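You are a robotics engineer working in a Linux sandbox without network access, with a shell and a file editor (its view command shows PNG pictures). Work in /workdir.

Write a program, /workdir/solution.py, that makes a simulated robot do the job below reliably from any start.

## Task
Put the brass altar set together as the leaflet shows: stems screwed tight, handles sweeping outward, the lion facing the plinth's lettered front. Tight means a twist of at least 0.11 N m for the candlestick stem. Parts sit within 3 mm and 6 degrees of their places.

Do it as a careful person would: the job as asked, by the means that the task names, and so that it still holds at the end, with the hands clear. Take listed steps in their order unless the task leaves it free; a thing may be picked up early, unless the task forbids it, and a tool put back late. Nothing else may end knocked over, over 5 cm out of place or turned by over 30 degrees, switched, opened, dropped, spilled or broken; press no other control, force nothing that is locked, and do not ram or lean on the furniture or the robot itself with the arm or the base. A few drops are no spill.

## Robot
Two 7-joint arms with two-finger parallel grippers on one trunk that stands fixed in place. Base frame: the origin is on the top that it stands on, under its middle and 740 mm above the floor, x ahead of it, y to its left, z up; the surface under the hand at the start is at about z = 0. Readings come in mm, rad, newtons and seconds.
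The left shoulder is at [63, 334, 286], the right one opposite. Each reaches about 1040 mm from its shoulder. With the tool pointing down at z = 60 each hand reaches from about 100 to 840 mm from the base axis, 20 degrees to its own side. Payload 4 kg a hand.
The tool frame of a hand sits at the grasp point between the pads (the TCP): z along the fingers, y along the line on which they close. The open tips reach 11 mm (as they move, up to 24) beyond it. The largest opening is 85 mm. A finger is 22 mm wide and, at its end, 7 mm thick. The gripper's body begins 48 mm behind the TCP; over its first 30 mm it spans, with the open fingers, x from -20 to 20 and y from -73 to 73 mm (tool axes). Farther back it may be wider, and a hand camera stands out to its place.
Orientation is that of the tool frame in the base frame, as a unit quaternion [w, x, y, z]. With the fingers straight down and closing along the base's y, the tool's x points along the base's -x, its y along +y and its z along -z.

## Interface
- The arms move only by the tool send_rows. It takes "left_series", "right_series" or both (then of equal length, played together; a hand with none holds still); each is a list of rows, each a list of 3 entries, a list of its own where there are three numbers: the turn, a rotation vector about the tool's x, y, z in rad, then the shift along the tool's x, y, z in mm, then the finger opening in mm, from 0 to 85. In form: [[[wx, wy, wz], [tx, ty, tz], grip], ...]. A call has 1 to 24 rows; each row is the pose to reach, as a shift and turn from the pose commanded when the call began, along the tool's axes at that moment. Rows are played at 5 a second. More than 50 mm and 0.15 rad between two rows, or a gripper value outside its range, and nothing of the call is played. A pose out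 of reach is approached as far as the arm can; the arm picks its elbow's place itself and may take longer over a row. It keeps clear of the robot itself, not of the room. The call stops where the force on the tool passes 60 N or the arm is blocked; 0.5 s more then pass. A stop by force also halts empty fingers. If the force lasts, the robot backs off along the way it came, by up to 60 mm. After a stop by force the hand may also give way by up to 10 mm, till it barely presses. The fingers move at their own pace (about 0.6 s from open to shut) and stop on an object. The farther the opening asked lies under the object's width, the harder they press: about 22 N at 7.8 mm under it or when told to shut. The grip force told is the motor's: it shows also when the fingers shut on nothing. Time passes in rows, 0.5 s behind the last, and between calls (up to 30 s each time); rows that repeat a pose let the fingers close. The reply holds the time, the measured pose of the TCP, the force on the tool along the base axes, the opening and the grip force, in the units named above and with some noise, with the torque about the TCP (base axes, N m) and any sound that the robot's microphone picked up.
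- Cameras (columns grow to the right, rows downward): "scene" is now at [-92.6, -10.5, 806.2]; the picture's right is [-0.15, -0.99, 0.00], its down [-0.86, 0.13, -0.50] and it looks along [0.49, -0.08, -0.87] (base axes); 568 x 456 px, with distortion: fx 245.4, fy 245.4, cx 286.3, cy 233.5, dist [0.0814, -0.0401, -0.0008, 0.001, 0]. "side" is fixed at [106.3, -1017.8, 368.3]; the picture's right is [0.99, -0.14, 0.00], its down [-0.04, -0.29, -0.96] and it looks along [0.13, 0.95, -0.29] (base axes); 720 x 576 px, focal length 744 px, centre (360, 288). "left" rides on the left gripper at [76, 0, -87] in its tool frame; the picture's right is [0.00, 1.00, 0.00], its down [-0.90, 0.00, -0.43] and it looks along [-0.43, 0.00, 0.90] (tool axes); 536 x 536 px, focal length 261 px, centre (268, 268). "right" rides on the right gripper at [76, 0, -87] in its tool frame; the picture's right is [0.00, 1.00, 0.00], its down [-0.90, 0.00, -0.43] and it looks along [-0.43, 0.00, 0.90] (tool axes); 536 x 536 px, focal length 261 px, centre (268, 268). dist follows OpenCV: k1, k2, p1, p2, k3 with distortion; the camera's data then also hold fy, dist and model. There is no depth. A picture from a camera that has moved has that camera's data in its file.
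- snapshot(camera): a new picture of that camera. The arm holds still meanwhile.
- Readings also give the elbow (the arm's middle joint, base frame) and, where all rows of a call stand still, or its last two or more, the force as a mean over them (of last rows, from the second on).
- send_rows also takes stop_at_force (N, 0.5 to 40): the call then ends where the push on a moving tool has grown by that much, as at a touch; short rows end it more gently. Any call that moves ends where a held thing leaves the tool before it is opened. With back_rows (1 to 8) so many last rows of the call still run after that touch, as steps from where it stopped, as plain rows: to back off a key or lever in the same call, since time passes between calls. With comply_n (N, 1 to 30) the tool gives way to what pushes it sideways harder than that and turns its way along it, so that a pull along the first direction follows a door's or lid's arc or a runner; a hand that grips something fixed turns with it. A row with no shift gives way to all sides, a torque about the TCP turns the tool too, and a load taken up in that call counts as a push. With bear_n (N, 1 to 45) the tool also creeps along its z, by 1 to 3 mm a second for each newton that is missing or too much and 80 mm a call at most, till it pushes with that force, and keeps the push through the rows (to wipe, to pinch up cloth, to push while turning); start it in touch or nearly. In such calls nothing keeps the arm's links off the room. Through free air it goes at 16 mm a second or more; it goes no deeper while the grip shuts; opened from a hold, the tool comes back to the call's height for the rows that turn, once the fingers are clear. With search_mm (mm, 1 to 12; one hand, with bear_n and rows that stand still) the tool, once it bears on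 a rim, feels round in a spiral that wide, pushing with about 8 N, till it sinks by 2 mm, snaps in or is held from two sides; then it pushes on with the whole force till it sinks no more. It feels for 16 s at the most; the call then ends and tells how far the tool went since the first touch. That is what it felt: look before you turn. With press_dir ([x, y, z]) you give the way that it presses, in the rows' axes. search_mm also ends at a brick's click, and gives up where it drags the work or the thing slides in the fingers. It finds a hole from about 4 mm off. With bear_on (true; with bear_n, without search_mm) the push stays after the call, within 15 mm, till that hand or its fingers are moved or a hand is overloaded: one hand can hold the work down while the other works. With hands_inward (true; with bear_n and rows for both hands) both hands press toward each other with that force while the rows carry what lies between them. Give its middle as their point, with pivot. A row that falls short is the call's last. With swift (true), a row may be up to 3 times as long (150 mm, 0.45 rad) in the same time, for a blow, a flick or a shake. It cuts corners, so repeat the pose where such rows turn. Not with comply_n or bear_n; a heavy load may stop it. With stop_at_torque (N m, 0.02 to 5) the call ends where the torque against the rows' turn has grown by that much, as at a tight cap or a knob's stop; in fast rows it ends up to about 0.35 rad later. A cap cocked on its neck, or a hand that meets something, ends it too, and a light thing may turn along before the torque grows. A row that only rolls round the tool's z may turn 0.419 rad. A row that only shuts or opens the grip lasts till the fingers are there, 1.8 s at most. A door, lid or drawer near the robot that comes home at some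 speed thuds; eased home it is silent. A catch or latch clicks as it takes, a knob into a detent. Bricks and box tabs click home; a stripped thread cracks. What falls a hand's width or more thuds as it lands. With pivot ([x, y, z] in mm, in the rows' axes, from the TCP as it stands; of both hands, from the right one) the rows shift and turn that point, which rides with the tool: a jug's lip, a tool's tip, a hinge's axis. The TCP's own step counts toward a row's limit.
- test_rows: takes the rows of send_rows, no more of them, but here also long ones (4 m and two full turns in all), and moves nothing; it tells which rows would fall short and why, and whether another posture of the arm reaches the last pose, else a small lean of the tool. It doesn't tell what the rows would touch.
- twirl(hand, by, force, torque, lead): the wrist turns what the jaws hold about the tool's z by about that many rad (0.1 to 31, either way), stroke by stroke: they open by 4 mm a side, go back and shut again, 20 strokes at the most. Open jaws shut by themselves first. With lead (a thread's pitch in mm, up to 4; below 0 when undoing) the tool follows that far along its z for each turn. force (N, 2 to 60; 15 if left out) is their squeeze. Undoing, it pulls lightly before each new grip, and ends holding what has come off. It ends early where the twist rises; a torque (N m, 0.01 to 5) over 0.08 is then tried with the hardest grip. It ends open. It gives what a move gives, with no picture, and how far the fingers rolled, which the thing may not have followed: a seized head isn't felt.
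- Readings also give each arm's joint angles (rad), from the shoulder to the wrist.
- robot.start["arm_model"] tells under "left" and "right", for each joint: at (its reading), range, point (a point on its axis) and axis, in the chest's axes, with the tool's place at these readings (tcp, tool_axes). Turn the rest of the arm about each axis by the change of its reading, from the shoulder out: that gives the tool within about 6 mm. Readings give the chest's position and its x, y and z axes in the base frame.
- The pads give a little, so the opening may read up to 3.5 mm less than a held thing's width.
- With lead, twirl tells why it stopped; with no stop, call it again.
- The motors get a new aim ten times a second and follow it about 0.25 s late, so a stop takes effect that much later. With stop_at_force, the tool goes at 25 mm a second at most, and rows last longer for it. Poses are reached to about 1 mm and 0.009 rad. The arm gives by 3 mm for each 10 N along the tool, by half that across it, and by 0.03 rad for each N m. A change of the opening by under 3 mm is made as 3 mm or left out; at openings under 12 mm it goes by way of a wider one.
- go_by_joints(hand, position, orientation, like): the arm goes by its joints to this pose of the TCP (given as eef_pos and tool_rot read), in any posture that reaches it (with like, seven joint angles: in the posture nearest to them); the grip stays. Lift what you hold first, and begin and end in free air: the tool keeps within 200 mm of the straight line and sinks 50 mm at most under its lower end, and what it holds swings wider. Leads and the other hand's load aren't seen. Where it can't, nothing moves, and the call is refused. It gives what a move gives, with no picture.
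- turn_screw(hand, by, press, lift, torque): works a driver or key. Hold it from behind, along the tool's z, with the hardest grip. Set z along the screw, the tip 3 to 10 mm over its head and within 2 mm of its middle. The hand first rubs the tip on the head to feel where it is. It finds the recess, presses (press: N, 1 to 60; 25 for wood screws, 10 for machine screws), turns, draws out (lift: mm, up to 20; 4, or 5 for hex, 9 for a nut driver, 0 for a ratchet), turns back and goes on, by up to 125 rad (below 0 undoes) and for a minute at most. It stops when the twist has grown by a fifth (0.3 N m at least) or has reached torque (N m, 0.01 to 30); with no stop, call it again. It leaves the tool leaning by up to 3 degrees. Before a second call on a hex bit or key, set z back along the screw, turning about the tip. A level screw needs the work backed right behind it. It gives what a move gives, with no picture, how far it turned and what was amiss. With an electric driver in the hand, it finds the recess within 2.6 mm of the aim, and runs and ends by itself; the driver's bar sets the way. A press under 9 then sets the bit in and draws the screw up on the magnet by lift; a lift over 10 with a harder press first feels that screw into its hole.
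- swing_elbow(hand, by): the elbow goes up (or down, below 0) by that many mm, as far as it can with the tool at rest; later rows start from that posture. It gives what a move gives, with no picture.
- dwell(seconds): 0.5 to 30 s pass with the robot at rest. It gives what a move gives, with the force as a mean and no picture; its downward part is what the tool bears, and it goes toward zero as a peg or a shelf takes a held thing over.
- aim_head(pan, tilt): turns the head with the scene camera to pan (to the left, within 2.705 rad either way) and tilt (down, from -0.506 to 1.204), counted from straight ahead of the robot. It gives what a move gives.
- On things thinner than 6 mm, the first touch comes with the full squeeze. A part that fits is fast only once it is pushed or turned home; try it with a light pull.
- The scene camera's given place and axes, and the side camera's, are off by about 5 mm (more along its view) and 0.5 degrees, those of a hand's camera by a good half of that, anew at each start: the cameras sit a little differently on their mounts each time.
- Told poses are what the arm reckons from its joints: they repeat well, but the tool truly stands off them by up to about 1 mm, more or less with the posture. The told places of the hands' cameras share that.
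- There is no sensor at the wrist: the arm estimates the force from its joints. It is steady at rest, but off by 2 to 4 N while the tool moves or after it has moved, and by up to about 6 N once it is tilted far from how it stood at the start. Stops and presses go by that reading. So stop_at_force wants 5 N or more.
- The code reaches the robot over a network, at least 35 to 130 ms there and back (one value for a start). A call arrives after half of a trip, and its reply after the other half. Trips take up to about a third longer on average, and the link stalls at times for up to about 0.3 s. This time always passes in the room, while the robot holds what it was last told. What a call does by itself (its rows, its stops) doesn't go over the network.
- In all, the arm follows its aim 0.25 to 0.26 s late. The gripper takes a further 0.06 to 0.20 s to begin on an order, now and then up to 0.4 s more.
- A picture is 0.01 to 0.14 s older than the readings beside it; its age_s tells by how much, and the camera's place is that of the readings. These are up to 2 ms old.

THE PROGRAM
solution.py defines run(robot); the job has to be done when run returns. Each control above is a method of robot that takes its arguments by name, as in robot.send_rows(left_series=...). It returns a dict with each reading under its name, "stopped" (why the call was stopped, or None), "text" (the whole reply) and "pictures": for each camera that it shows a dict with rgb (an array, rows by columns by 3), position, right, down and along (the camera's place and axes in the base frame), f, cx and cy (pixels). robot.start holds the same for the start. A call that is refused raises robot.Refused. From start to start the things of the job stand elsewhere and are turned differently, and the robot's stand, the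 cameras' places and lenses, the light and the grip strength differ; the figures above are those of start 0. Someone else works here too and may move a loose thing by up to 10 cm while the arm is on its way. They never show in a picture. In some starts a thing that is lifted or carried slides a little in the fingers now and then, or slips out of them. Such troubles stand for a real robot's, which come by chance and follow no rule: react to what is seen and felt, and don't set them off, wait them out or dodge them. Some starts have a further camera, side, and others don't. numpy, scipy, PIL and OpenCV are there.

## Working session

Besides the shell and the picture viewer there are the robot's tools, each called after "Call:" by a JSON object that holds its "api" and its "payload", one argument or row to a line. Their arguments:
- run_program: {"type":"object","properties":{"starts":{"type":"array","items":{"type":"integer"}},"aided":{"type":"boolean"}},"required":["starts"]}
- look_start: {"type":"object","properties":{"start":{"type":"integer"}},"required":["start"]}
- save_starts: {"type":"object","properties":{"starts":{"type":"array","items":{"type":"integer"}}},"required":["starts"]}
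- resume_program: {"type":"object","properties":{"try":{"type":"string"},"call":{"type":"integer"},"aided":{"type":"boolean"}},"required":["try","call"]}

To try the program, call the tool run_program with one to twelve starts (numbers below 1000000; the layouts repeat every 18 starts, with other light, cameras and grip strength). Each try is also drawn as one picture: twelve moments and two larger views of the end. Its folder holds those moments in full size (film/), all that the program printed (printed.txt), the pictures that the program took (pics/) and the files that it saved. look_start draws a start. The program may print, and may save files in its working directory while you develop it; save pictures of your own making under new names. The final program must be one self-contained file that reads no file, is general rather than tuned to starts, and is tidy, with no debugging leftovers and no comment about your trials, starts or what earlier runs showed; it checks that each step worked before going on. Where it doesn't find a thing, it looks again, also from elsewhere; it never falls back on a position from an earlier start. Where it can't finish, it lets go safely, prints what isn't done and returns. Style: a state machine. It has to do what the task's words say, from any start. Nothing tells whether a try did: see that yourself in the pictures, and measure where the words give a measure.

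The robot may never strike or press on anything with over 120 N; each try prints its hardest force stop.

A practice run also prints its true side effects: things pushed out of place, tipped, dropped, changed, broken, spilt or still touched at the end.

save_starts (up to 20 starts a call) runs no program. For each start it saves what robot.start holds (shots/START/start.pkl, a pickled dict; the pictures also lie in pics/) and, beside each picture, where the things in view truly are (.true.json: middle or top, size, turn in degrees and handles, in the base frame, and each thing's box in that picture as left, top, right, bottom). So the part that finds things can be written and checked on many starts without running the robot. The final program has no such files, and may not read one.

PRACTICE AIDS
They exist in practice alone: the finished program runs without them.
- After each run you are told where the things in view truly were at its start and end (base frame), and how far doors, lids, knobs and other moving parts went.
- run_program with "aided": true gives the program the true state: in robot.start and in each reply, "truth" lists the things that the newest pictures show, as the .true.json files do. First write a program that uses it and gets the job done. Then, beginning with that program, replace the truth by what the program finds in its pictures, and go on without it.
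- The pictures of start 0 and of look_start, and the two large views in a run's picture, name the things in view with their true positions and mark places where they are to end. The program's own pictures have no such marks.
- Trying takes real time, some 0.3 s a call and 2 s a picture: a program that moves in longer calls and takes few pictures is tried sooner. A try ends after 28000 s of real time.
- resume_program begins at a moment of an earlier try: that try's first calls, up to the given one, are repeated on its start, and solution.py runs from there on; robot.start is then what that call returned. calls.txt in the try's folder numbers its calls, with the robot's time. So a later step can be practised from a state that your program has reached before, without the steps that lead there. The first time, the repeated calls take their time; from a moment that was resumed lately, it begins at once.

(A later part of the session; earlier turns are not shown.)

```bash
cd /workdir; cat src/e_motion.py src/f_plan.py
```

```text
# ---------------------------------------------------------------- obstacles and arms

FLIGHT_HEIGHT = 335.0


class Setback(Exception):
    """A step didn't go as it should; the part is looked for and taken again."""


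def column(x, y, radius, bottom, top):
    a, z = np.meshgrid(np.arange(0, 2 * np.pi, 16 / radius), np.arange(bottom, top, 16))
    return np.c_[x + radius * np.cos(a.ravel()), y + radius * np.sin(a.ravel()), z.ravel()]


class Gripper:
    """The hand at one opening, with what it holds, for measuring gaps to clouds of points."""

    def __init__(self, opening, load=None):
        boxes = hand_boxes(opening)
        if load is not None:
            boxes.append((load.local @ pose(load.shape.middle), (load.shape.high - load.shape.low) / 2))
        self.frames = np.array([T for T, _ in boxes])
        self.halves = np.array([half for _, half in boxes])
        signs = np.array(list(itertools.product((-1, 1), repeat=3)))
        self.corners = np.vstack([place(T, signs * half) for T, half in boxes])
        self.low, self.high = self.corners.min(0), self.corners.max(0)

    def gap(self, tool, cloud, limit=40.0):
        """The smallest gap to the points, up to limit."""
        local = place(inverse(tool), cloud)
        local = local[((local > self.low - limit) & (local < self.high + limit)).all(1)]
        if not len(local):
            return limit
        inside = (local[None] - self.frames[:, None, :3, 3]) @ self.frames[:, :3, :3]
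        return min(limit, norm(np.maximum(np.abs(inside) - self.halves[:, None], 0)).min())

    def lowest(self, tool, skip=0):
        """The height of the lowest corner, leaving out so many of the first boxes."""
        return (self.corners[8 * skip:] @ tool[2, :3]).min() + tool[2, 3]


class Arm:
    """One arm: its readings, its reach, and the calls that move it. It is the base of the thing that it holds."""

    bases = ()

    def __init__(self, robot, name):
        self.robot, self.name = robot, name
        model, chest = robot.start["arm_model"][name], np.array(robot.start["chest position"])
        joints = np.array(model["point"])
        self.shoulder = chest + [*joints[0, :2], joints[1, 2]]
        self.upper, self.fore, self.wrist = norm(np.diff([*joints[[1, 3, 5]], model["tcp"]], axis=0))
        self.signs = np.resize([np.sign(np.dot(model["axis"][6], model["tool_axes"][2])), 1], 7)
        self.side = np.sign(self.shoulder[1])
        self.read(robot.start)
        self.aim, self.opening = self.T, 85.0
        self.mount, self.offsets, self.parked = np.eye(4), [], False

    def read(self, reply):
        def value(key):
            return np.array(reply[f"{self.name}_{key}"], float)

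        self.T = pose(value("eef_pos"), Rotation.from_quat(np.roll(value("tool_rot"), -1)).as_matrix())
        self.joints, self.elbow, self.force, self.torque = map(value, ("joint angles", "elbow", "force", "torque"))
        self.width, self.squeeze = float(value("gripper_width")), float(value("grip_force"))
        self.stopped = reply["stopped"]
        self.short = any("out of reach" in key for key in reply)

    def look(self):
        """A picture from the hand's camera. Its pose also gives the tool's more finely than the readings do."""
        picture = self.robot.snapshot(camera=self.name)["pictures"][self.name]
        self.offsets.append(picture["position"] - (self.T @ CAMERA)[:3, 3])
        picture = dict(picture, position=picture["position"] - np.median(self.offsets, axis=0))
        self.T = camera_pose(picture) @ inverse(CAMERA)
        return View(picture, self.mount, hand_screens(self.T, self.width))

    def rows(self, poses, opening):
        rows, turn = [], np.zeros(3)
        for step in inverse(self.aim) @ np.array(poses):
            short = turn_of(step)
            turn = min(short, short - 2 * np.pi * unit(short), key=lambda vector: norm(vector - turn))
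            rows.append([turn.tolist(), step[:3, 3].tolist(), float(opening)])
        return {f"{self.name}_series": rows}

    def play(self, poses, opening=None, **options):
        """Send one call of rows; tells whether it ran to its end."""
        self.opening = self.opening if opening is None else opening
        self.parked = False
        reply = self.robot.send_rows(**self.rows(poses, self.opening), **options)
        self.read(reply)
        yielded = "now the measured one" in reply["text"] or self.short or self.stopped
        self.aim = self.T if yielded or distance(self.T, poses[-1]) > 6 else poses[-1]
        return not (self.stopped or self.short)

    def follow(self, path, step=32.0, turn=0.13, **options):
        """Go through poses in even rows; tells whether the last was reached without a stop."""
        poses = subdivide([self.aim, *path], step, turn)
        return all(self.play(poses[i:i + 22], **options) for i in range(0, len(poses), 22))

    def move(self, path, **options):
        if not self.follow(path, **options):
            raise Setback(f"the {self.name} hand was stopped: {self.stopped or 'out of reach'}")

    def rise(self):
        if self.aim[2, 3] < FLIGHT_HEIGHT - 1:
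            self.follow([raised(self.aim, FLIGHT_HEIGHT)])

    def set_fingers(self, opening):
        self.play([self.aim] * 5, float(np.clip(opening, 0, 85)))

    def twirl(self, by, torque, lead):
        """Turn what the fingers hold along a thread; gives how far they rolled."""
        reply = self.robot.twirl(hand=self.name, by=by, force=20, torque=torque, lead=lead)
        self.read(reply)
        self.aim, self.opening = self.T, self.width
        return reply["fingers rolled"]

    def can_follow(self, path):
        """Ask the controller whether it would get through these poses."""
        poses = [path[i] for i in np.unique(np.linspace(0, len(path) - 1, 24).round().astype(int))]
        try:
            return "fall short" not in self.robot.test_rows(**self.rows(poses, self.opening))["text"]
        except self.robot.Refused:
            return False

    def posture(self, position, way):
        """With the elbow up: the first six joint angles, the wrist's span, and the tool's axes with the last at 0."""
        wrist = position - self.wrist * way
        span = norm(wrist - self.shoulder)
        out = (wrist - self.shoulder) / span
        bearing = np.arctan2(out[1], out[0])
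        corners = np.arccos(np.clip([(self.upper ** 2 + span ** 2 - self.fore ** 2) / (2 * self.upper * span),
                                     (span ** 2 - self.upper ** 2 - self.fore ** 2) / (2 * self.upper * self.fore)], -1, 1))
        lift, elbow = np.arccos(out[2]) - corners[0], corners[1]
        forearm = about_z(bearing) @ about_y(lift + elbow)
        x, y, z = way @ forearm
        twist, bend = np.arctan2(y, x), np.arccos(np.clip(z, -1, 1))
        axes = forearm @ about_z(twist) @ about_y(bend) * [-1, -1, 1]
        return np.array([-bearing, lift, 0, elbow, twist, bend]), span, axes

    def angles(self, tool):
        """The joint angles of that posture, as a left arm counts them, and the wrist's span from the shoulder."""
        angles, span, axes = self.posture(tool[:3, 3], tool[:3, 2])
        return np.append(angles, yaw_of(axes.T @ tool[:3, :3])), span

    def strain(self, tool):
        """A cost for nearing the arm's limits; infinite beyond them."""
        (*_, twist, bend, roll), span = self.angles(tool)
        if not (250 < span < self.upper + self.fore - 6 and bend < 1.98 and abs(twist) < 2.4 and abs(roll) < 2.9):
            return np.inf
        excess = np.array([(285 - span) / 40, (span - 680) / 50, (0.4 - bend) / 0.3, (bend - 1.8) / 0.2,
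                           (abs(roll) - 2.3) / 0.5])
        return (np.maximum(excess, 0) ** 2).sum() + 0.02 * roll ** 2 + 0.3 * (span / 700) ** 2

    def arc(self, start, end, bow=0.0):
        """Poses from start to end that lead the wrist round the shoulder and keep its roll within range."""
        def polar(T):
            x, y, _ = T[:3, 3] - self.wrist * T[:3, 2] - self.shoulder
            return np.array([np.hypot(x, y), np.arctan2(y, x), T[2, 3], self.angles(T)[0][6]])

        a, b = polar(start), polar(end)
        tilt = swing(start[:3, 2], end[:3, 2])
        count = int(max(distance(start, end) / 35, abs(b[3] - a[3]) / 0.2, abs(b[1] - a[1]) / 0.12, norm(tilt) / 0.12)) + 1
        poses = []
        for t in np.arange(1, count) / count:
            radius, bearing, height, roll = a + t * (b - a) - [bow * np.sin(np.pi * t), 0, 0, 0]
            way = Rotation.from_rotvec(t * tilt).apply(start[:3, 2])
            position = self.shoulder + [radius * np.cos(bearing), radius * np.sin(bearing), 0] + self.wrist * way
            position[2] = height
            poses.append(pose(position, self.posture(position, way)[2]) @ spin(z=roll))
        return poses + [end]

    def fly(self, goal):
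        """Go by the joints to a pose high above the table, ending with the elbow up; tells whether it got there."""
        self.rise()
        quaternion = np.roll(Rotation.from_matrix(goal[:3, :3]).as_quat(), 1)
        self.read(self.robot.go_by_joints(hand=self.name, position=goal[:3, 3].tolist(), orientation=quaternion.tolist(),
                                          like=(self.signs * self.angles(goal)[0]).tolist()))
        arrived = distance(self.T, goal) < 6 and not self.stopped
        self.aim, self.parked = goal if arrived else self.T, False
        return arrived


def subdivide(path, step, turn):
    """The poses of a path after its first, with more put in so that no step is too long."""
    poses = []
    for A, B in zip(path, path[1:]):
        rotation = turn_of(inverse(A) @ B)
        count = int(max(distance(A, B) / step, norm(rotation) / turn)) + 1
        poses += [pose(A[:3, 3] + t * (B - A)[:3, 3], (A @ pose(turn=t * rotation))[:3, :3])
                  for t in np.arange(1, count + 1) / count]
    return poses


def raised(T, height, way=UP):
    """A pose brought up to a height along a direction."""
    return pose(way * max(0.0, height - T[2, 3]) / max(way[2], 0.5)) @ T


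def routes(arm, start, end, gripper, cloud, margin):
    """Free paths from start to end: up, round the shoulder and down, the lowest first."""
    def gap(T):
        return min(gripper.gap(T, cloud), gripper.lowest(T))

    def free(path, wanted):
        return all(np.isfinite(arm.strain(T)) for T in path) and all(gap(T) >= wanted(T) for T in path)

    def leg(T, height):
        least = min(8.0, gap(T) - 0.5)
        tops = (raised(T, height, way) for way in (unit(UP - T[:3, 2]), UP, -T[:3, 2]))
        return next((top for top in tops if free(subdivide([T, top], 20, 1), lambda _: least)), None)

    floor = min(start[2, 3], end[2, 3])
    for height in (floor, *np.arange(floor // 50 * 50 + 50, 420, 50)):
        A, B = leg(start, height), leg(end, height)
        if A is None or B is None:
            continue
        ends = [(T, gap(T) - 0.5) for T in (A, B)]
        for bow in (0, 90, -90)[:1 if distance(A, B) < 120 else 3]:
            over = arm.arc(A, B, bow)
            if free(over, lambda T: min(margin, *(least + 0.2 * distance(T, top) for top, least in ends))):
                yield [A, *over, end]


def viewpoints(arm, spot, reach, cloud):
    """Three poses, if there are such, from which the hand's camera sees a spot from sides as different as can be."""
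    def spread(choice):
        sights = unit(np.array([(T @ CAMERA)[:3, 3] for T in choice]) - spot)
        return norm(sights - np.roll(sights, 1, 0)).prod()

    hand = Gripper(arm.width)
    for back in reach + np.array([0, 50, 100]):
        poses = [pose(spot, (0, 0, bearing)) @ TOOL_DOWN @ spin(y=-pitch) @ shift(z=-back)
                 for bearing in np.arange(12) * np.pi / 6 for pitch in (0, 0.45)]
        poses = [T for T in poses if arm.strain(T) < 1.2 and hand.gap(T, cloud) > 22]
        if len(poses) >= 6:
            return sorted(max(itertools.combinations(poses, 3), key=spread), key=lambda T: arm.angles(T)[0][6])
    return []

# ---------------------------------------------------------------- seats, grasps and the choice among them

SPARE = 14.0                # how much wider than a part the fingers open
STAND_OFFS = (90, 35, 0)    # how far back from a grasp the hand looks at the part
HOVERS = (40, 15)           # how far over a seat's entry the hand looks at it
TURNS = [spin(z=angle) for angle in np.arange(24) * np.pi / 12]
ALL_ROUND, ACROSS = np.arange(12) * np.pi / 6, (-np.pi / 2, np.pi / 2)

# Where a part can be held: the point between the pads, the width there, how far the tips may pass that point, the
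# bearings of the hand about the part's z (at 0 the fingers close along its y), its largest pitch, and a cost.
HOLDS = {
    "urn": [((0, 0, 100.5), 52, 17, ALL_ROUND, 1.6, 0)],
    "handle": [((2, 0, 34), 12, 27, (0, np.pi), 1.6, 0), ((-1.5, 0, 21), 15.7, 6, ACROSS, 1.6, 2)],
    "lid": [((0, -1.5, 52), 18.7, 24, ACROSS, 1.6, 0), ((0, 0, 7.6), 53, 8, ALL_ROUND, 1.6, 2)],
    "stem": [((0, 0, 75), 21.8, 11, (0,), 0, 0), ((0, 0, 37), 27, 9, (0,), 2.7, 0)],
    "pan": [((0, 0, 8.5), 54, 6.5, (0,), 1.3, 0), ((0, 0, 6), 54, 6, (0,), 3.2, 1)],
    "socket": [((0, 0, 25), 26.8, 12, (0,), 3.2, 0)],
}

# The tilts (degrees) at which a part is set down for a better grasp, best first; from a slight one it rights itself.
STAGES = {"urn": (0, 90), "handle": (), "lid": (0, 25), "stem": (0,), "pan": (0, 65), "socket": (0, 86)}


class Seat:
    """A place for a part: at an offset from the thing in another seat, or on the table if there is none.

    The part enters it from above, depth mm before it is home. If it is free, the part may face any way.
    """

    def __init__(self, kind, under=None, offset=np.eye(4), depth=0.0, free=False, cost=0.0):
        self.kind, self.under, self.offset, self.depth, self.cost = kind, under, offset, depth, cost
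        self.turns = TURNS if free else TURNS[:1]
        self.threaded = kind == "stem" and under is not None
        self.part, self.tried, self.tight = None, False, False

    @property
    def T(self):
        return self.offset if self.under is None else self.under.part.T @ self.offset

    def holds(self, part):
        """Whether a part sits in it, within what the task allows."""
        off = inverse(self.T) @ part.T
        angle = lean_of(off) if self.kind in ROUND else norm(turn_of(off))
        return norm(part.middle - place(self.T, part.shape.middle)) < 2.5 and angle < 0.09


def altar_seats(plinth):
    """The seats of the parts, in the leaflet's order."""
    urn = Seat("urn", plinth, shift(z=PLINTH_TOP - PIN_LENGTH), PIN_LENGTH)
    handles = [Seat("handle", urn, spin(z=turn) @ shift(LUG_X, 0, LUG_TOP), TENON_LENGTH) for turn in (0, np.pi)]
    lid = Seat("lid", urn, shift(z=URN_TOP - PLUG_LENGTH), PLUG_LENGTH)
    stems = [Seat("stem", plinth, shift(x, 0, FOOT_TOP), STUD_LENGTH, True) for x in (-FOOT_X, FOOT_X)]
    pans = [Seat("pan", stem, shift(z=STEM_SHOULDER), PEG_LENGTH, True) for stem in stems]
    sockets = [Seat("socket", pan, shift(z=PAN_FLOOR), PEG_LENGTH - PAN_FLOOR, True) for pan in pans]
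    return [urn, *handles, lid, *stems, *pans, *sockets]


class Grasp:
    """A pose of the tool in a part's frame, the point of the part between the pads, and its width there."""

    def __init__(self, T, point, width, cost):
        self.T, self.point, self.width, self.cost = T, point, width, cost
        self.shut, self.open = gripper(width), gripper(width + SPARE)
        self.coaxial = T[2, 2] < -0.999 and norm(T[:2, 3]) < 0.1


@functools.cache
def gripper(opening):
    return Gripper(opening)


@functools.cache
def grasps(kind):
    """The grasps of a part in which only the pads touch it. Deep ones cost least, those with a pad's corner most."""
    cloud, found = SHAPES[kind].cloud, []
    for point, width, depth, bearings, most, cost in HOLDS[kind]:
        pitches = np.arange(-(most // 0.26), most // 0.26 + 1) * 0.26
        bites = [(depth, 0, 0), (0.6 * depth, 0, 0.3), (3, 0, 0.8), (5, -6.5, 1.2), (5, 6.5, 1.2), (3, -7.5, 2), (3, 7.5, 2)]
        for bearing, pitch, (past, aside, surcharge) in itertools.product(bearings, pitches, bites):
            T = pose(point, (0, 0, bearing)) @ TOOL_DOWN @ spin(y=pitch) @ shift(aside, 0, past - tip_reach(width))
            if gripper(width + 1.5).gap(T, cloud, 1) > 0.2 and gripper(width + SPARE).gap(T, cloud, 4) > 3:
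                found.append(Grasp(T, point, width, cost + surcharge))
    return found


def cheapest(options, surcharge):
    """The cost and the result of the cheapest option. Each is a pair of a cost and an item; surcharge gives the
    rest of an item's cost and its result, and is only asked for items that can still win."""
    best = (np.inf, None)
    for cost, item in sorted(options, key=lambda option: option[0]):
        if cost >= best[0]:
            break
        more, result = surcharge(item)
        if cost + more < best[0]:
            best = (cost + more, result)
    return best


def effort(arm, tool):
    lean = np.pi - lean_of(tool)
    return np.inf if lean > 1.15 else arm.strain(tool) + 1.5 * lean ** 2


def tightness(arm, grasp, tool, cloud, swivel=False):
    """A cost for how near the hand comes to things, open on its own line and shut on the vertical."""
    checks = [(grasp.open, tool @ shift(z=-back)) for back in (0, 20, 50, 90)]
    checks += [(grasp.shut, lifted(tool, height)) for height in (0, 25, 50, 80)]
    if grasp.shut.lowest(tool) < 1.2 or not all(np.isfinite(arm.strain(T)) for _, T in checks):
        return np.inf
    if swivel:
        checks += [(grasp.open, tool @ turn) for turn in TURNS[::2]]
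    gap = 14.0
    for hand, T in checks:
        gap = hand.gap(T, cloud, gap)
        if gap < 2:
            return np.inf
    return ((14 - gap) / 8) ** 2 + (max(0.0, 20 - grasp.open.lowest(tool, 2)) / 15) ** 2 * 0.2


def landings(arm, grasp, grip, seats):
    """The options, with their costs, for bringing a part to one of the seats; grip is the tool's pose on the part."""
    places = [(seat, turn) for seat in seats if grasp.coaxial or not seat.threaded for turn in seat.turns]
    return [(seat.cost + effort(arm, seat.T @ turn @ grip), (seat, turn)) for seat, turn in places]


def best_landing(arm, grasp, grip, options, cloud):
    """The cost of the best of these options, and its seat with the part's turn in it."""
    def surcharge(landing):
        seat, turn = landing
        return tightness(arm, grasp, seat.T @ turn @ grip, cloud, seat.threaded), landing

    return cheapest(options, surcharge)


class Job:
    """One move of a part: the arm, the grasp, the tool's pose on the part, and the seats that it may go to."""

    def __init__(self, arm, part, grasp, grip, seats):
        self.arm, self.part, self.grasp, self.grip, self.seats = arm, part, grasp, grip, seats
        self.seat, self.turn, self.tries, self.given_up = None, None, 0, False
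        self.key = (arm.name, part.kind, *np.round(self.pick[:3, 1:3] * 2).ravel())

    @property
    def pick(self):
        return self.part.T @ self.grip

    @property
    def held(self):
        return self.part.base is self.arm

    @property
    def height(self):
        """How far the part is above its place in the seat."""
        return self.part.T[2, 3] - self.seat.T[2, 3]

    def over(self, height):
        """The tool's pose with the held part so high over its seat's entry."""
        return lifted(self.seat.T @ self.turn @ inverse(self.part.local), self.seat.depth + height)

    def choose_seat(self, cloud):
        """Take the best seat for the way that the part now sits in the fingers; tells whether there is one."""
        grip = inverse(self.part.local)
        landing = best_landing(self.arm, self.grasp, grip, landings(self.arm, self.grasp, grip, self.seats), cloud)[1]
        self.seat, self.turn = landing or (None, None)
        return landing is not None


def best_job(arms, part, seats, cloud_for, setbacks):
    """The cost of the best way to take a part to one of the seats, and that job. Ways that went wrong cost more."""
    def surcharge(option):
        floor, arm, grasp, picks, lands = option
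        pick, job = cheapest(picks, lambda job: (tightness(arm, grasp, job.pick, clouds[arm]), job))
        land = best_landing(arm, grasp, grasp.T, lands, clouds[arm])[0] if job else np.inf
        return pick + land - floor, job

    options, clouds = [], {arm: cloud_for(arm, part) for arm in arms}
    for arm, grasp in itertools.product(arms, grasps(part.kind)):
        grips = [turn @ grasp.T for turn in (TURNS if part.kind in ROUND else TURNS[:1])]
        jobs = [Job(arm, part, grasp, grip, seats) for grip in grips if abs((part.T @ grip)[2, 1]) < 0.3]
        picks = [(effort(arm, job.pick) + 5 * job.pick[2, 1] ** 2 + 1.5 * setbacks[job.key], job) for job in jobs]
        floor = min((cost for cost, _ in picks), default=np.inf)
        if np.isfinite(floor):
            lands = landings(arm, grasp, grasp.T, seats)
            floor += min((cost for cost, _ in lands), default=np.inf)
            options.append((floor + grasp.cost, (floor, arm, grasp, picks, lands)))
    return cheapest(options, surcharge)


def stage_tilts(part):
    return [*np.radians(STAGES[part.kind]), lean_of(part.T)]


def table_seats(part, tilt, arms, cloud, count=8):
    """Places on the table for a part at a tilt, where there is room to take it up again from over its top."""
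    down = -part.T[2, :3]
    rest = resting(part.kind, spin(y=tilt) @ spin(z=-np.arctan2(down[1], down[0])))
    around, upright, seats = cKDTree(cloud), tilt < 0.01, []
    for x, y, turn in itertools.product(range(180, 421, 30), range(-450, 451, 30), TURNS[:1] if upright else TURNS[::2]):
        T = shift(x, y) @ turn @ rest
        middle, way = place(T, part.shape.middle), -(turn @ spin(y=min(tilt / 2, 0.95)))[:3, 2]
        room = around.query([middle, middle - 110 * way, middle - 220 * way])[0] - [part.shape.radius, 50, 50]
        if room.min() > 10:
            ease = min(effort(arm, pose(middle, arm.posture(middle, way)[2])) for arm in arms)
            cost = 2 * ease + norm(part.middle[:2] - (x, y)) / 500 + (max(0.0, 60 - room.min()) / 40) ** 2
            seats.append(Seat(part.kind, offset=T, free=upright, cost=cost))
    chosen = []
    for seat in sorted(seats, key=lambda seat: seat.cost):
        if len(chosen) < count and np.isfinite(seat.cost) and all(distance(seat.T, other.T) > 70 for other in chosen):
            chosen.append(seat)
    return chosen
```

```bash
cd /workdir; cat src/g_assembly.py
```

```text
# ---------------------------------------------------------------- the state machine

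SWEEPS = [((320, 520), (330, 310), (310, 100)), ((230, 580), (390, 430), (390, 190), (270, 30))]
TWIST, THREAD_PITCH, THREAD_LENGTH = 0.17, 1.0, 4.0
MOST_STATES, MOST_SETBACKS, MOST_SURVEYS, MOST_INSPECTIONS = 500, 20, 8, 3


def upright(x, y, z, yaw):
    return pose((x, y, z), (0, 0, yaw)) @ TOOL_DOWN


class Assembly:
    """Each state is a method that does one step, checks it, and gives the next state."""

    def __init__(self, robot):
        self.robot = robot
        self.arms = [Arm(robot, name) for name in HANDS]
        self.plinth = Seat("plinth")
        self.seats = altar_seats(self.plinth)
        self.leaflets, self.loose, self.stand = [], [], None
        self.views, self.spot, self.job = [], None, None
        self.surveys, self.inspections, self.setbacks = 0, 0, collections.Counter()

    def run(self):
        state = self.survey
        for _ in range(MOST_STATES):
            try:
                state = state()
            except (Setback, self.robot.Refused) as trouble:
                print(f"{state.__name__}: {trouble}")
                self.setbacks[self.job and self.job.key] += 1
                state = self.recover
            if state is None:
                break
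        self.finish()

    # ------------------------------------------------------------ what is known

    @property
    def things(self):
        seated = [seat.part for seat in (self.plinth, *self.seats)]
        return [thing for thing in (*seated, self.stand, *self.loose, *self.leaflets) if thing]

    @property
    def open_seats(self):
        return [seat for seat in self.seats if seat.part is None]

    @property
    def missing(self):
        """The kinds of the parts that are neither in their seats nor known to lie anywhere."""
        wanted = collections.Counter(seat.kind for seat in self.open_seats)
        return list((wanted - collections.Counter(part.kind for part in self.loose)).elements())

    def cloud(self, arm, without=None):
        """Points on all that an arm's hand has to keep off: the things, the head's pole, and both arms' columns."""
        clouds = [place(thing.T, thing.shape.cloud) for thing in besides(self.things, without)]
        for other in self.arms:
            clouds += [column(*other.shoulder[:2], 48, 0, 190),
                       column(*other.shoulder[:2], 62, 190, 345 if other is arm else 750)]
        return np.vstack([*clouds, column(-5, 0, 60, 0, 800)])

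    def locate(self, thing, views):
        """Fit a thing to the pictures, beginning with what it stands on; tells how well they bear it out."""
        root = [thing, *thing.bases][-1]
        if root.level:
            root.T = lifted(root.T, -root.bottom)
        if root in self.loose:
            return evidence(thing, views, self.things)
        for seat in self.seats:
            if seat.part:
                seat.part.T = seat.T
        share = fit(root, views, ON_TABLE, COARSE, self.things)
        return share if thing is root else fit(thing, views, IN_PLACE, FINE, self.things)

    def judge(self, seat, views):
        """Note a part that the pictures show in an open seat: as done if it is home, else as loose."""
        self.loose = [part for part in self.loose if part.kind != seat.kind or distance(part.T, seat.T) > 20]
        part = detect_seated(seat, views, self.things)
        if part and seat.holds(part) and seat.tight == seat.threaded:
            seat.part = Thing(seat.kind, seat.T, seat.under.part)
        elif part:
            print(f"the {seat.kind} is in its seat, but not home")
            self.loose.append(part)
        return part is not None

    def measure_load(self):
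        """See how the part sits in the fingers; gives the picture, with the part screened off."""
        job, view = self.job, self.job.arm.look()
        share = detect_load(job.part, job.grasp.point, view, self.things)
        if job.arm.width < 3 or (share < 0.25 and not job.given_up):
            raise Setback(f"the {job.part.kind} has slipped")
        view.screens.append(Thing(job.part.kind, job.part.T))
        return view

    # ------------------------------------------------------------ getting about

    def park(self, arm):
        if not arm.parked:
            arm.fly(upright(130, 700 * arm.side, 400, np.pi + 1.2 * arm.side))
            arm.parked = True

    def make_ready(self, arm, goal):
        """Clear the other arm away, and bring this one high up on the way to a goal, with its elbow up."""
        self.park(*besides(self.arms, arm))
        x, y = np.clip(goal[:2, 3], (300, -150), (380, 150)) if arm.side * goal[1, 3] < 150 else (360, goal[1, 3])
        position = np.array([x, y, FLIGHT_HEIGHT])
        arm.fly(pose(position, arm.posture(position, -UP)[2]) @ spin(z=arm.angles(goal)[0][6]))

    def travel(self, arm, goal, load=None):
        ways = routes(arm, arm.aim, goal, Gripper(arm.width, load), self.cloud(arm), 35.0 if load else 20.0)
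        for path in itertools.islice(ways, 8):
            if arm.can_follow(path):
                return arm.move(path)
        raise Setback("no free way")

    def look_around(self, spot, reach):
        """Pictures of a spot from several sides, by the arm that is at work if it can get there."""
        for arm in sorted(self.arms, key=lambda arm: arm.parked):
            goals, views = viewpoints(arm, spot, reach, self.cloud(arm)), []
            if goals and arm.parked:
                self.make_ready(arm, goals[0])
            for goal in goals:
                self.travel(arm, goal)
                views.append(arm.look())
            if views:
                return views
        raise Setback("no place to look from")

    # ------------------------------------------------------------ states: finding things

    def survey(self):
        """Look over the whole table with both hands, from other places each time, and find the plinth."""
        self.job, self.views = None, []
        self.surveys += 1
        if self.surveys > MOST_SURVEYS:
            return None
        for arm in self.arms:
            arm.rise()
        for arm, other in (self.arms, self.arms[::-1]):
            self.park(other)
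            for x, y in SWEEPS[(self.surveys - 1) % len(SWEEPS)]:
                arm.fly(upright(x, arm.side * y, FLIGHT_HEIGHT, np.pi) @ spin(y=0.2))
                self.views.append(arm.look())
        T = detect_plinth(self.views, [seat.part for seat in self.seats if seat.part])
        if T is None:
            return self.survey
        self.plinth.part = self.plinth.part or Thing("plinth", T)
        self.plinth.part.T = T
        return self.identify if self.spot is not None else self.calibrate

    def calibrate(self):
        """Find how the cameras sit on their mounts from views of the plinth, and where the leaflets stand."""
        plinth = self.plinth.part
        for arm in self.arms:
            self.park(arm)
        self.robot.aim_head(pan=0.0, tilt=1.0)
        overview = View(self.robot.snapshot(camera="scene")["pictures"]["scene"])
        fit(Thing("plinth", plinth.T), [overview], FIXED, COARSE, mount=overview.mount)
        self.leaflets = detect_leaflets(overview)
        for arm in self.arms:
            position, cloud = np.array([min(plinth.T[0, 3], 340), plinth.T[1, 3], 170]), self.cloud(arm)
            middle = pose(position, arm.posture(position, -UP)[2])
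            goals = [goal for goal in (middle @ spin(z=roll) for roll in (-2.4, -0.8, 0.8, 2.4))
                     if np.isfinite(arm.strain(goal)) and gripper(85.0).gap(goal, cloud) > 15]
            self.make_ready(arm, goals[0] if goals else middle)
            for goal in goals:
                self.travel(arm, goal)
                self.views.append(arm.look())
            fit(Thing("plinth", plinth.T), [view for view in self.views if view.mount is arm.mount],
                (*ON_TABLE[:5], 1e-4), COARSE + FINE, mount=arm.mount)
        fit(plinth, self.views, ON_TABLE, COARSE)
        self.spot = plinth.middle
        return self.identify

    def examine(self):
        """Take a close look round the spot where a part was put down or lost."""
        self.job = None
        self.views = self.look_around(self.spot, 150)
        plinth = self.plinth.part
        if norm((self.spot - plinth.middle)[:2]) < 200 and self.locate(plinth, self.views) < 0.35:
            return self.survey
        return self.identify

    def identify(self):
        """Bring what is known of the loose parts up to date with the latest pictures."""
        views, untouched = self.views, not any(seat.tried for seat in self.seats) and not self.setbacks
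        for seat in self.open_seats:
            if seat.tried and seat.under.part:
                self.judge(seat, views)
        gone = [thing for thing in (self.stand, *self.loose)
                if thing and thing.base is None and contrast(thing, views, self.things) < 0.3]
        self.loose = [part for part in self.loose if part not in gone and part.base is None]
        if self.stand in gone:
            self.stand = None
        wanted = self.missing * untouched + ["rack", "stand"] * (self.stand is None)
        for thing in detect(views, wanted, self.things, LAID_OUT):
            if thing.kind in self.missing:
                self.loose.append(thing)
            elif self.stand is None:
                self.stand = Thing("stand", thing.T)
        if self.stand:
            self.loose += detect_handles(self.stand, views, self.things, 0.55)[:self.missing.count("handle")]
        self.loose += detect(views, self.missing, self.things, ANYHOW)
        return self.choose

    # ------------------------------------------------------------ states: taking a part

    def choose(self):
        """Plan the next move: a part to its seat if the hand can get there, else to a handier pose on the table."""
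        self.job = None
        if not self.open_seats:
            return self.inspect
        if self.setbacks.total() > MOST_SETBACKS:
            return None
        kind = self.open_seats[0].kind
        seats = [seat for seat in self.open_seats if seat.kind == kind]
        parts = [part for part in self.loose if part.kind == kind]
        if not parts:
            print(f"no {kind} found; looking again")
            return self.survey
        pairs = [(part, seat) for part in parts for seat in seats if kind == "handle" or lean_of(part.T) < 0.3]
        begun = [(part, seat) for part, seat in pairs if distance(part.T, seat.T) < 20]
        self.job = self.direct_job(begun or pairs) or self.staging_job(parts)
        if self.job is None:
            raise Setback(f"no way to take the {kind}")
        return self.approach

    def direct_job(self, pairs):
        """The best job for one of these pairs of a part and a seat, counting what the other part will then cost."""
        def with_sequel(job):
            start, job.part.T = job.part.T, job.seats[0].T
            costs = [self.plan(part, [seat])[0] for part, seat in pairs if part is not job.part and seat not in job.seats]
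            job.part.T = start
            return min(*costs, 10.0) if costs else 0.0, job

        return cheapest([self.plan(part, [seat]) for part, seat in pairs], with_sequel)[1]

    def staging_job(self, parts):
        for tilts in zip(*map(stage_tilts, parts)):
            for part, tilt in zip(parts, tilts):
                job = self.plan(part, table_seats(part, tilt, self.arms, self.cloud(self.arms[0], part)))[1]
                if job:
                    return job
        return None

    def plan(self, part, seats):
        return best_job(self.arms, part, seats, self.cloud, self.setbacks)

    def approach(self):
        """Close in on the part, looking at it on the way; it may have been moved meanwhile."""
        job, arm, part = self.job, self.job.arm, self.job.part
        planned, views = job.pick, []
        self.make_ready(arm, planned)
        arm.set_fingers(job.grasp.width + SPARE)
        for back in STAND_OFFS:
            if views:
                arm.move([job.pick @ shift(z=-back)], step=5, stop_at_force=8)
            else:
                self.travel(arm, job.pick @ shift(z=-back))
            views.append(arm.look())
            if part.base is None and len(views) == 1:
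                settle(part, views, self.things, 0.06)
            if self.locate(part, views) < 0.4:
                raise Setback(f"the {part.kind} is not where it was")
            if distance(job.pick, planned) > 10 or norm(turn_of(inverse(planned) @ job.pick)) > 0.3:
                arm.move([arm.aim @ shift(z=back - STAND_OFFS[0])])
                return self.choose
        arm.move([job.pick], step=2, stop_at_force=8)
        return self.grasp

    def grasp(self):
        """Shut the fingers on the part and lift it."""
        job, arm, part = self.job, self.job.arm, self.job.part
        job.seat, job.turn = job.seats[0], np.eye(4)
        if job.seat.threaded and distance(part.T, job.seat.T) < STUD_LENGTH - 1.5:
            return self.screw
        arm.set_fingers(0)
        if not -4.5 < arm.width - job.grasp.width < 2.5:
            raise Setback(f"the fingers shut at {arm.width:.1f} mm on the {part.kind}")
        self.loose.remove(part)
        part.put(part.T, arm)
        part.local = shift(y=-(part.local @ job.grip)[1, 3]) @ part.local
        arm.move([lifted(arm.aim, 25)], step=5, stop_at_force=25)
        self.measure_load()
        if not job.choose_seat(self.cloud(arm)):
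            raise Setback(f"the {part.kind} can't be set down as it is held")
        return self.carry

    # ------------------------------------------------------------ states: putting it in

    def carry(self):
        """Bring the part over its seat."""
        job = self.job
        job.seat.tried = True
        self.travel(job.arm, job.over(HOVERS[0]), job.part)
        return self.align if job.seat.under else self.set_down

    def align(self):
        """Look at the part and its seat together, from two heights."""
        job, arm, views = self.job, self.job.arm, []
        for height in HOVERS:
            arm.follow([job.over(height)], step=5, stop_at_force=8)
            views.append(self.measure_load())
            if self.locate(job.seat.under.part, views) < 0.3:
                raise Setback(f"the {job.seat.under.kind} is not where it was")
        return self.insert

    def lower(self, slack):
        """Lower the part till it bears on something; tells whether it is then within slack of its place."""
        job, arm = self.job, self.job.arm
        arm.follow([job.over(4)], step=4, stop_at_force=8)
        for _ in range(2):
            arm.follow([job.over(-job.seat.depth - 4)], step=1.5, stop_at_force=6)
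            if job.height > slack:
                self.measure_load()
            if job.height < slack:
                return True
        return False

    def insert(self):
        """Lower the part till it is home; if it stands on the rim instead, feel for the hole."""
        job, arm = self.job, self.job.arm
        job.tries += 1
        slack = 2.3 + THREAD_LENGTH * job.seat.threaded
        if not self.lower(slack):
            arm.play([arm.aim] * 2, bear_n=10, search_mm=4, press_dir=(-arm.aim[2, :3]).tolist())
        if -3 < job.height < slack:
            return self.screw if job.seat.threaded else self.release
        arm.move([lifted(arm.aim, job.seat.depth + 10)], step=5, stop_at_force=25)
        if job.tries < 3:
            return self.align
        raise Setback(f"the {job.part.kind} doesn't go in")

    def screw(self):
        """Turn the stem down till it is tight. On its stud it stands by itself, so a poor hold can be mended."""
        job, arm, part, seat = self.job, self.job.arm, self.job.part, self.job.seat
        if job.held and (distance(job.pick, arm.T) > 1.5 or np.pi - lean_of(arm.T) > 0.02):
            part.put(lifted(seat.T @ job.turn, THREAD_LENGTH))
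            arm.set_fingers(job.grasp.width + SPARE)
            arm.move([job.pick], step=4, stop_at_force=8)
        part.put(part.T)
        if seat.tight:
            arm.twirl(-6, 2 * TWIST, -THREAD_PITCH)
        for _ in range(5):
            arm.twirl(25, TWIST, THREAD_PITCH)
            seat.tight = "rose to the torque" in (arm.stopped or "")
            if seat.tight:
                return self.release
        raise Setback("the stem doesn't get tight")

    def set_down(self):
        """Lower the part till it bears on the table."""
        job, arm = self.job, self.job.arm
        self.measure_load()
        self.lower(5)
        if not arm.stopped:
            arm.follow([lifted(arm.aim, -30)], step=1.5, stop_at_force=6)
        return self.release

    def release(self):
        """Let go and draw back."""
        job, arm, part = self.job, self.job.arm, self.job.part
        part.put(part.T)
        arm.set_fingers(max(arm.width, job.grasp.width) + SPARE * (arm.width < job.grasp.width + 5))
        if abs(arm.squeeze) > 5:
            raise Setback(f"the fingers don't open from the {part.kind}")
        arm.move([arm.aim @ shift(z=-40)], step=8)
        self.spot = part.middle
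        return self.check if job.seat.under else self.examine

    def check(self):
        """See from two sides whether the part sits where it was put."""
        job, arm, seat = self.job, self.job.arm, self.job.seat
        self.loose = [*besides(self.loose, job.part), Thing(seat.kind, seat.T)]
        views, cloud = [arm.look()], self.cloud(arm)
        aside = [lifted(arm.aim, 40) @ spin(z=roll) for roll in (1.4, -1.4)]
        self.travel(arm, min(aside, key=lambda T: arm.strain(T) - job.grasp.open.gap(T, cloud, 25)))
        views.append(arm.look())
        self.locate(seat.under.part, views)
        if not self.judge(seat, views):
            raise Setback(f"the {seat.kind} is not where it was put")
        if seat.part is None:
            self.setbacks[job.key] += 1
        return self.choose

    # ------------------------------------------------------------ states: trouble and the end

    def recover(self):
        """Put down what is still held; else get the hand clear, and look where the part has got to."""
        job = self.job
        if job is None:
            return self.survey
        arm, part = job.arm, job.part
        if job.held:
            arm.set_fingers(0)
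            if arm.width > 3:
                return self.let_go if job.given_up else self.put_back
            part.put(lifted(part.T, -part.bottom))
        self.loose = besides(self.loose, part)
        self.spot = part.middle
        arm.set_fingers(max(arm.width, job.grasp.width + SPARE))
        arm.follow([lifted(arm.aim @ shift(z=-40), 10)], step=8)
        return self.examine

    def put_back(self):
        """Find a place on the table for a part that can't go to its seat now."""
        job, arm = self.job, self.job.arm
        job.given_up = True
        arm.follow([lifted(arm.aim, 20)], step=5, stop_at_force=25)
        self.measure_load()
        cloud = self.cloud(arm)
        for tilt in stage_tilts(job.part):
            job.seats = table_seats(job.part, tilt, self.arms, cloud)
            if job.choose_seat(cloud):
                return self.carry
        return self.let_go

    def let_go(self):
        """Lower the part straight down till it bears on something, and open the fingers there."""
        job, arm = self.job, self.job.arm
        job.seat = Seat(job.part.kind)
        arm.follow([lifted(arm.aim, -job.part.bottom - 10)], step=3, stop_at_force=6)
        return self.release

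    def inspect(self):
        """Look the whole set over once more; a part that is not home any more is done again."""
        self.inspections += 1
        if self.inspections > MOST_INSPECTIONS:
            return None
        plinth = self.plinth.part
        views = self.look_around(plinth.middle + 70 * UP, 170)
        self.locate(plinth, views)
        for seat in self.seats:
            part = detect_seated(seat, views, besides(self.things, seat.part))
            if part is None or not seat.holds(part):
                print(f"the {seat.kind} seems to be out of place")
                self.spot = seat.part.middle
                for other in [other for other in self.seats if seat.part in (other.part, *other.part.bases)]:
                    other.part = None
                return self.examine
        return None

    def finish(self):
        """Take the hands clear, and say what is not done."""
        try:
            if self.job and self.job.held:
                self.let_go()()
            for arm in self.arms:
                self.park(arm)
        except (Setback, self.robot.Refused) as trouble:
            print(f"the hands could not be taken clear: {trouble}")
        left = [seat.kind for seat in self.open_seats]
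        print(f"not in place: {', '.join(left)}" if left else "the altar set is together")


def run(robot):
    Assembly(robot).run()
```

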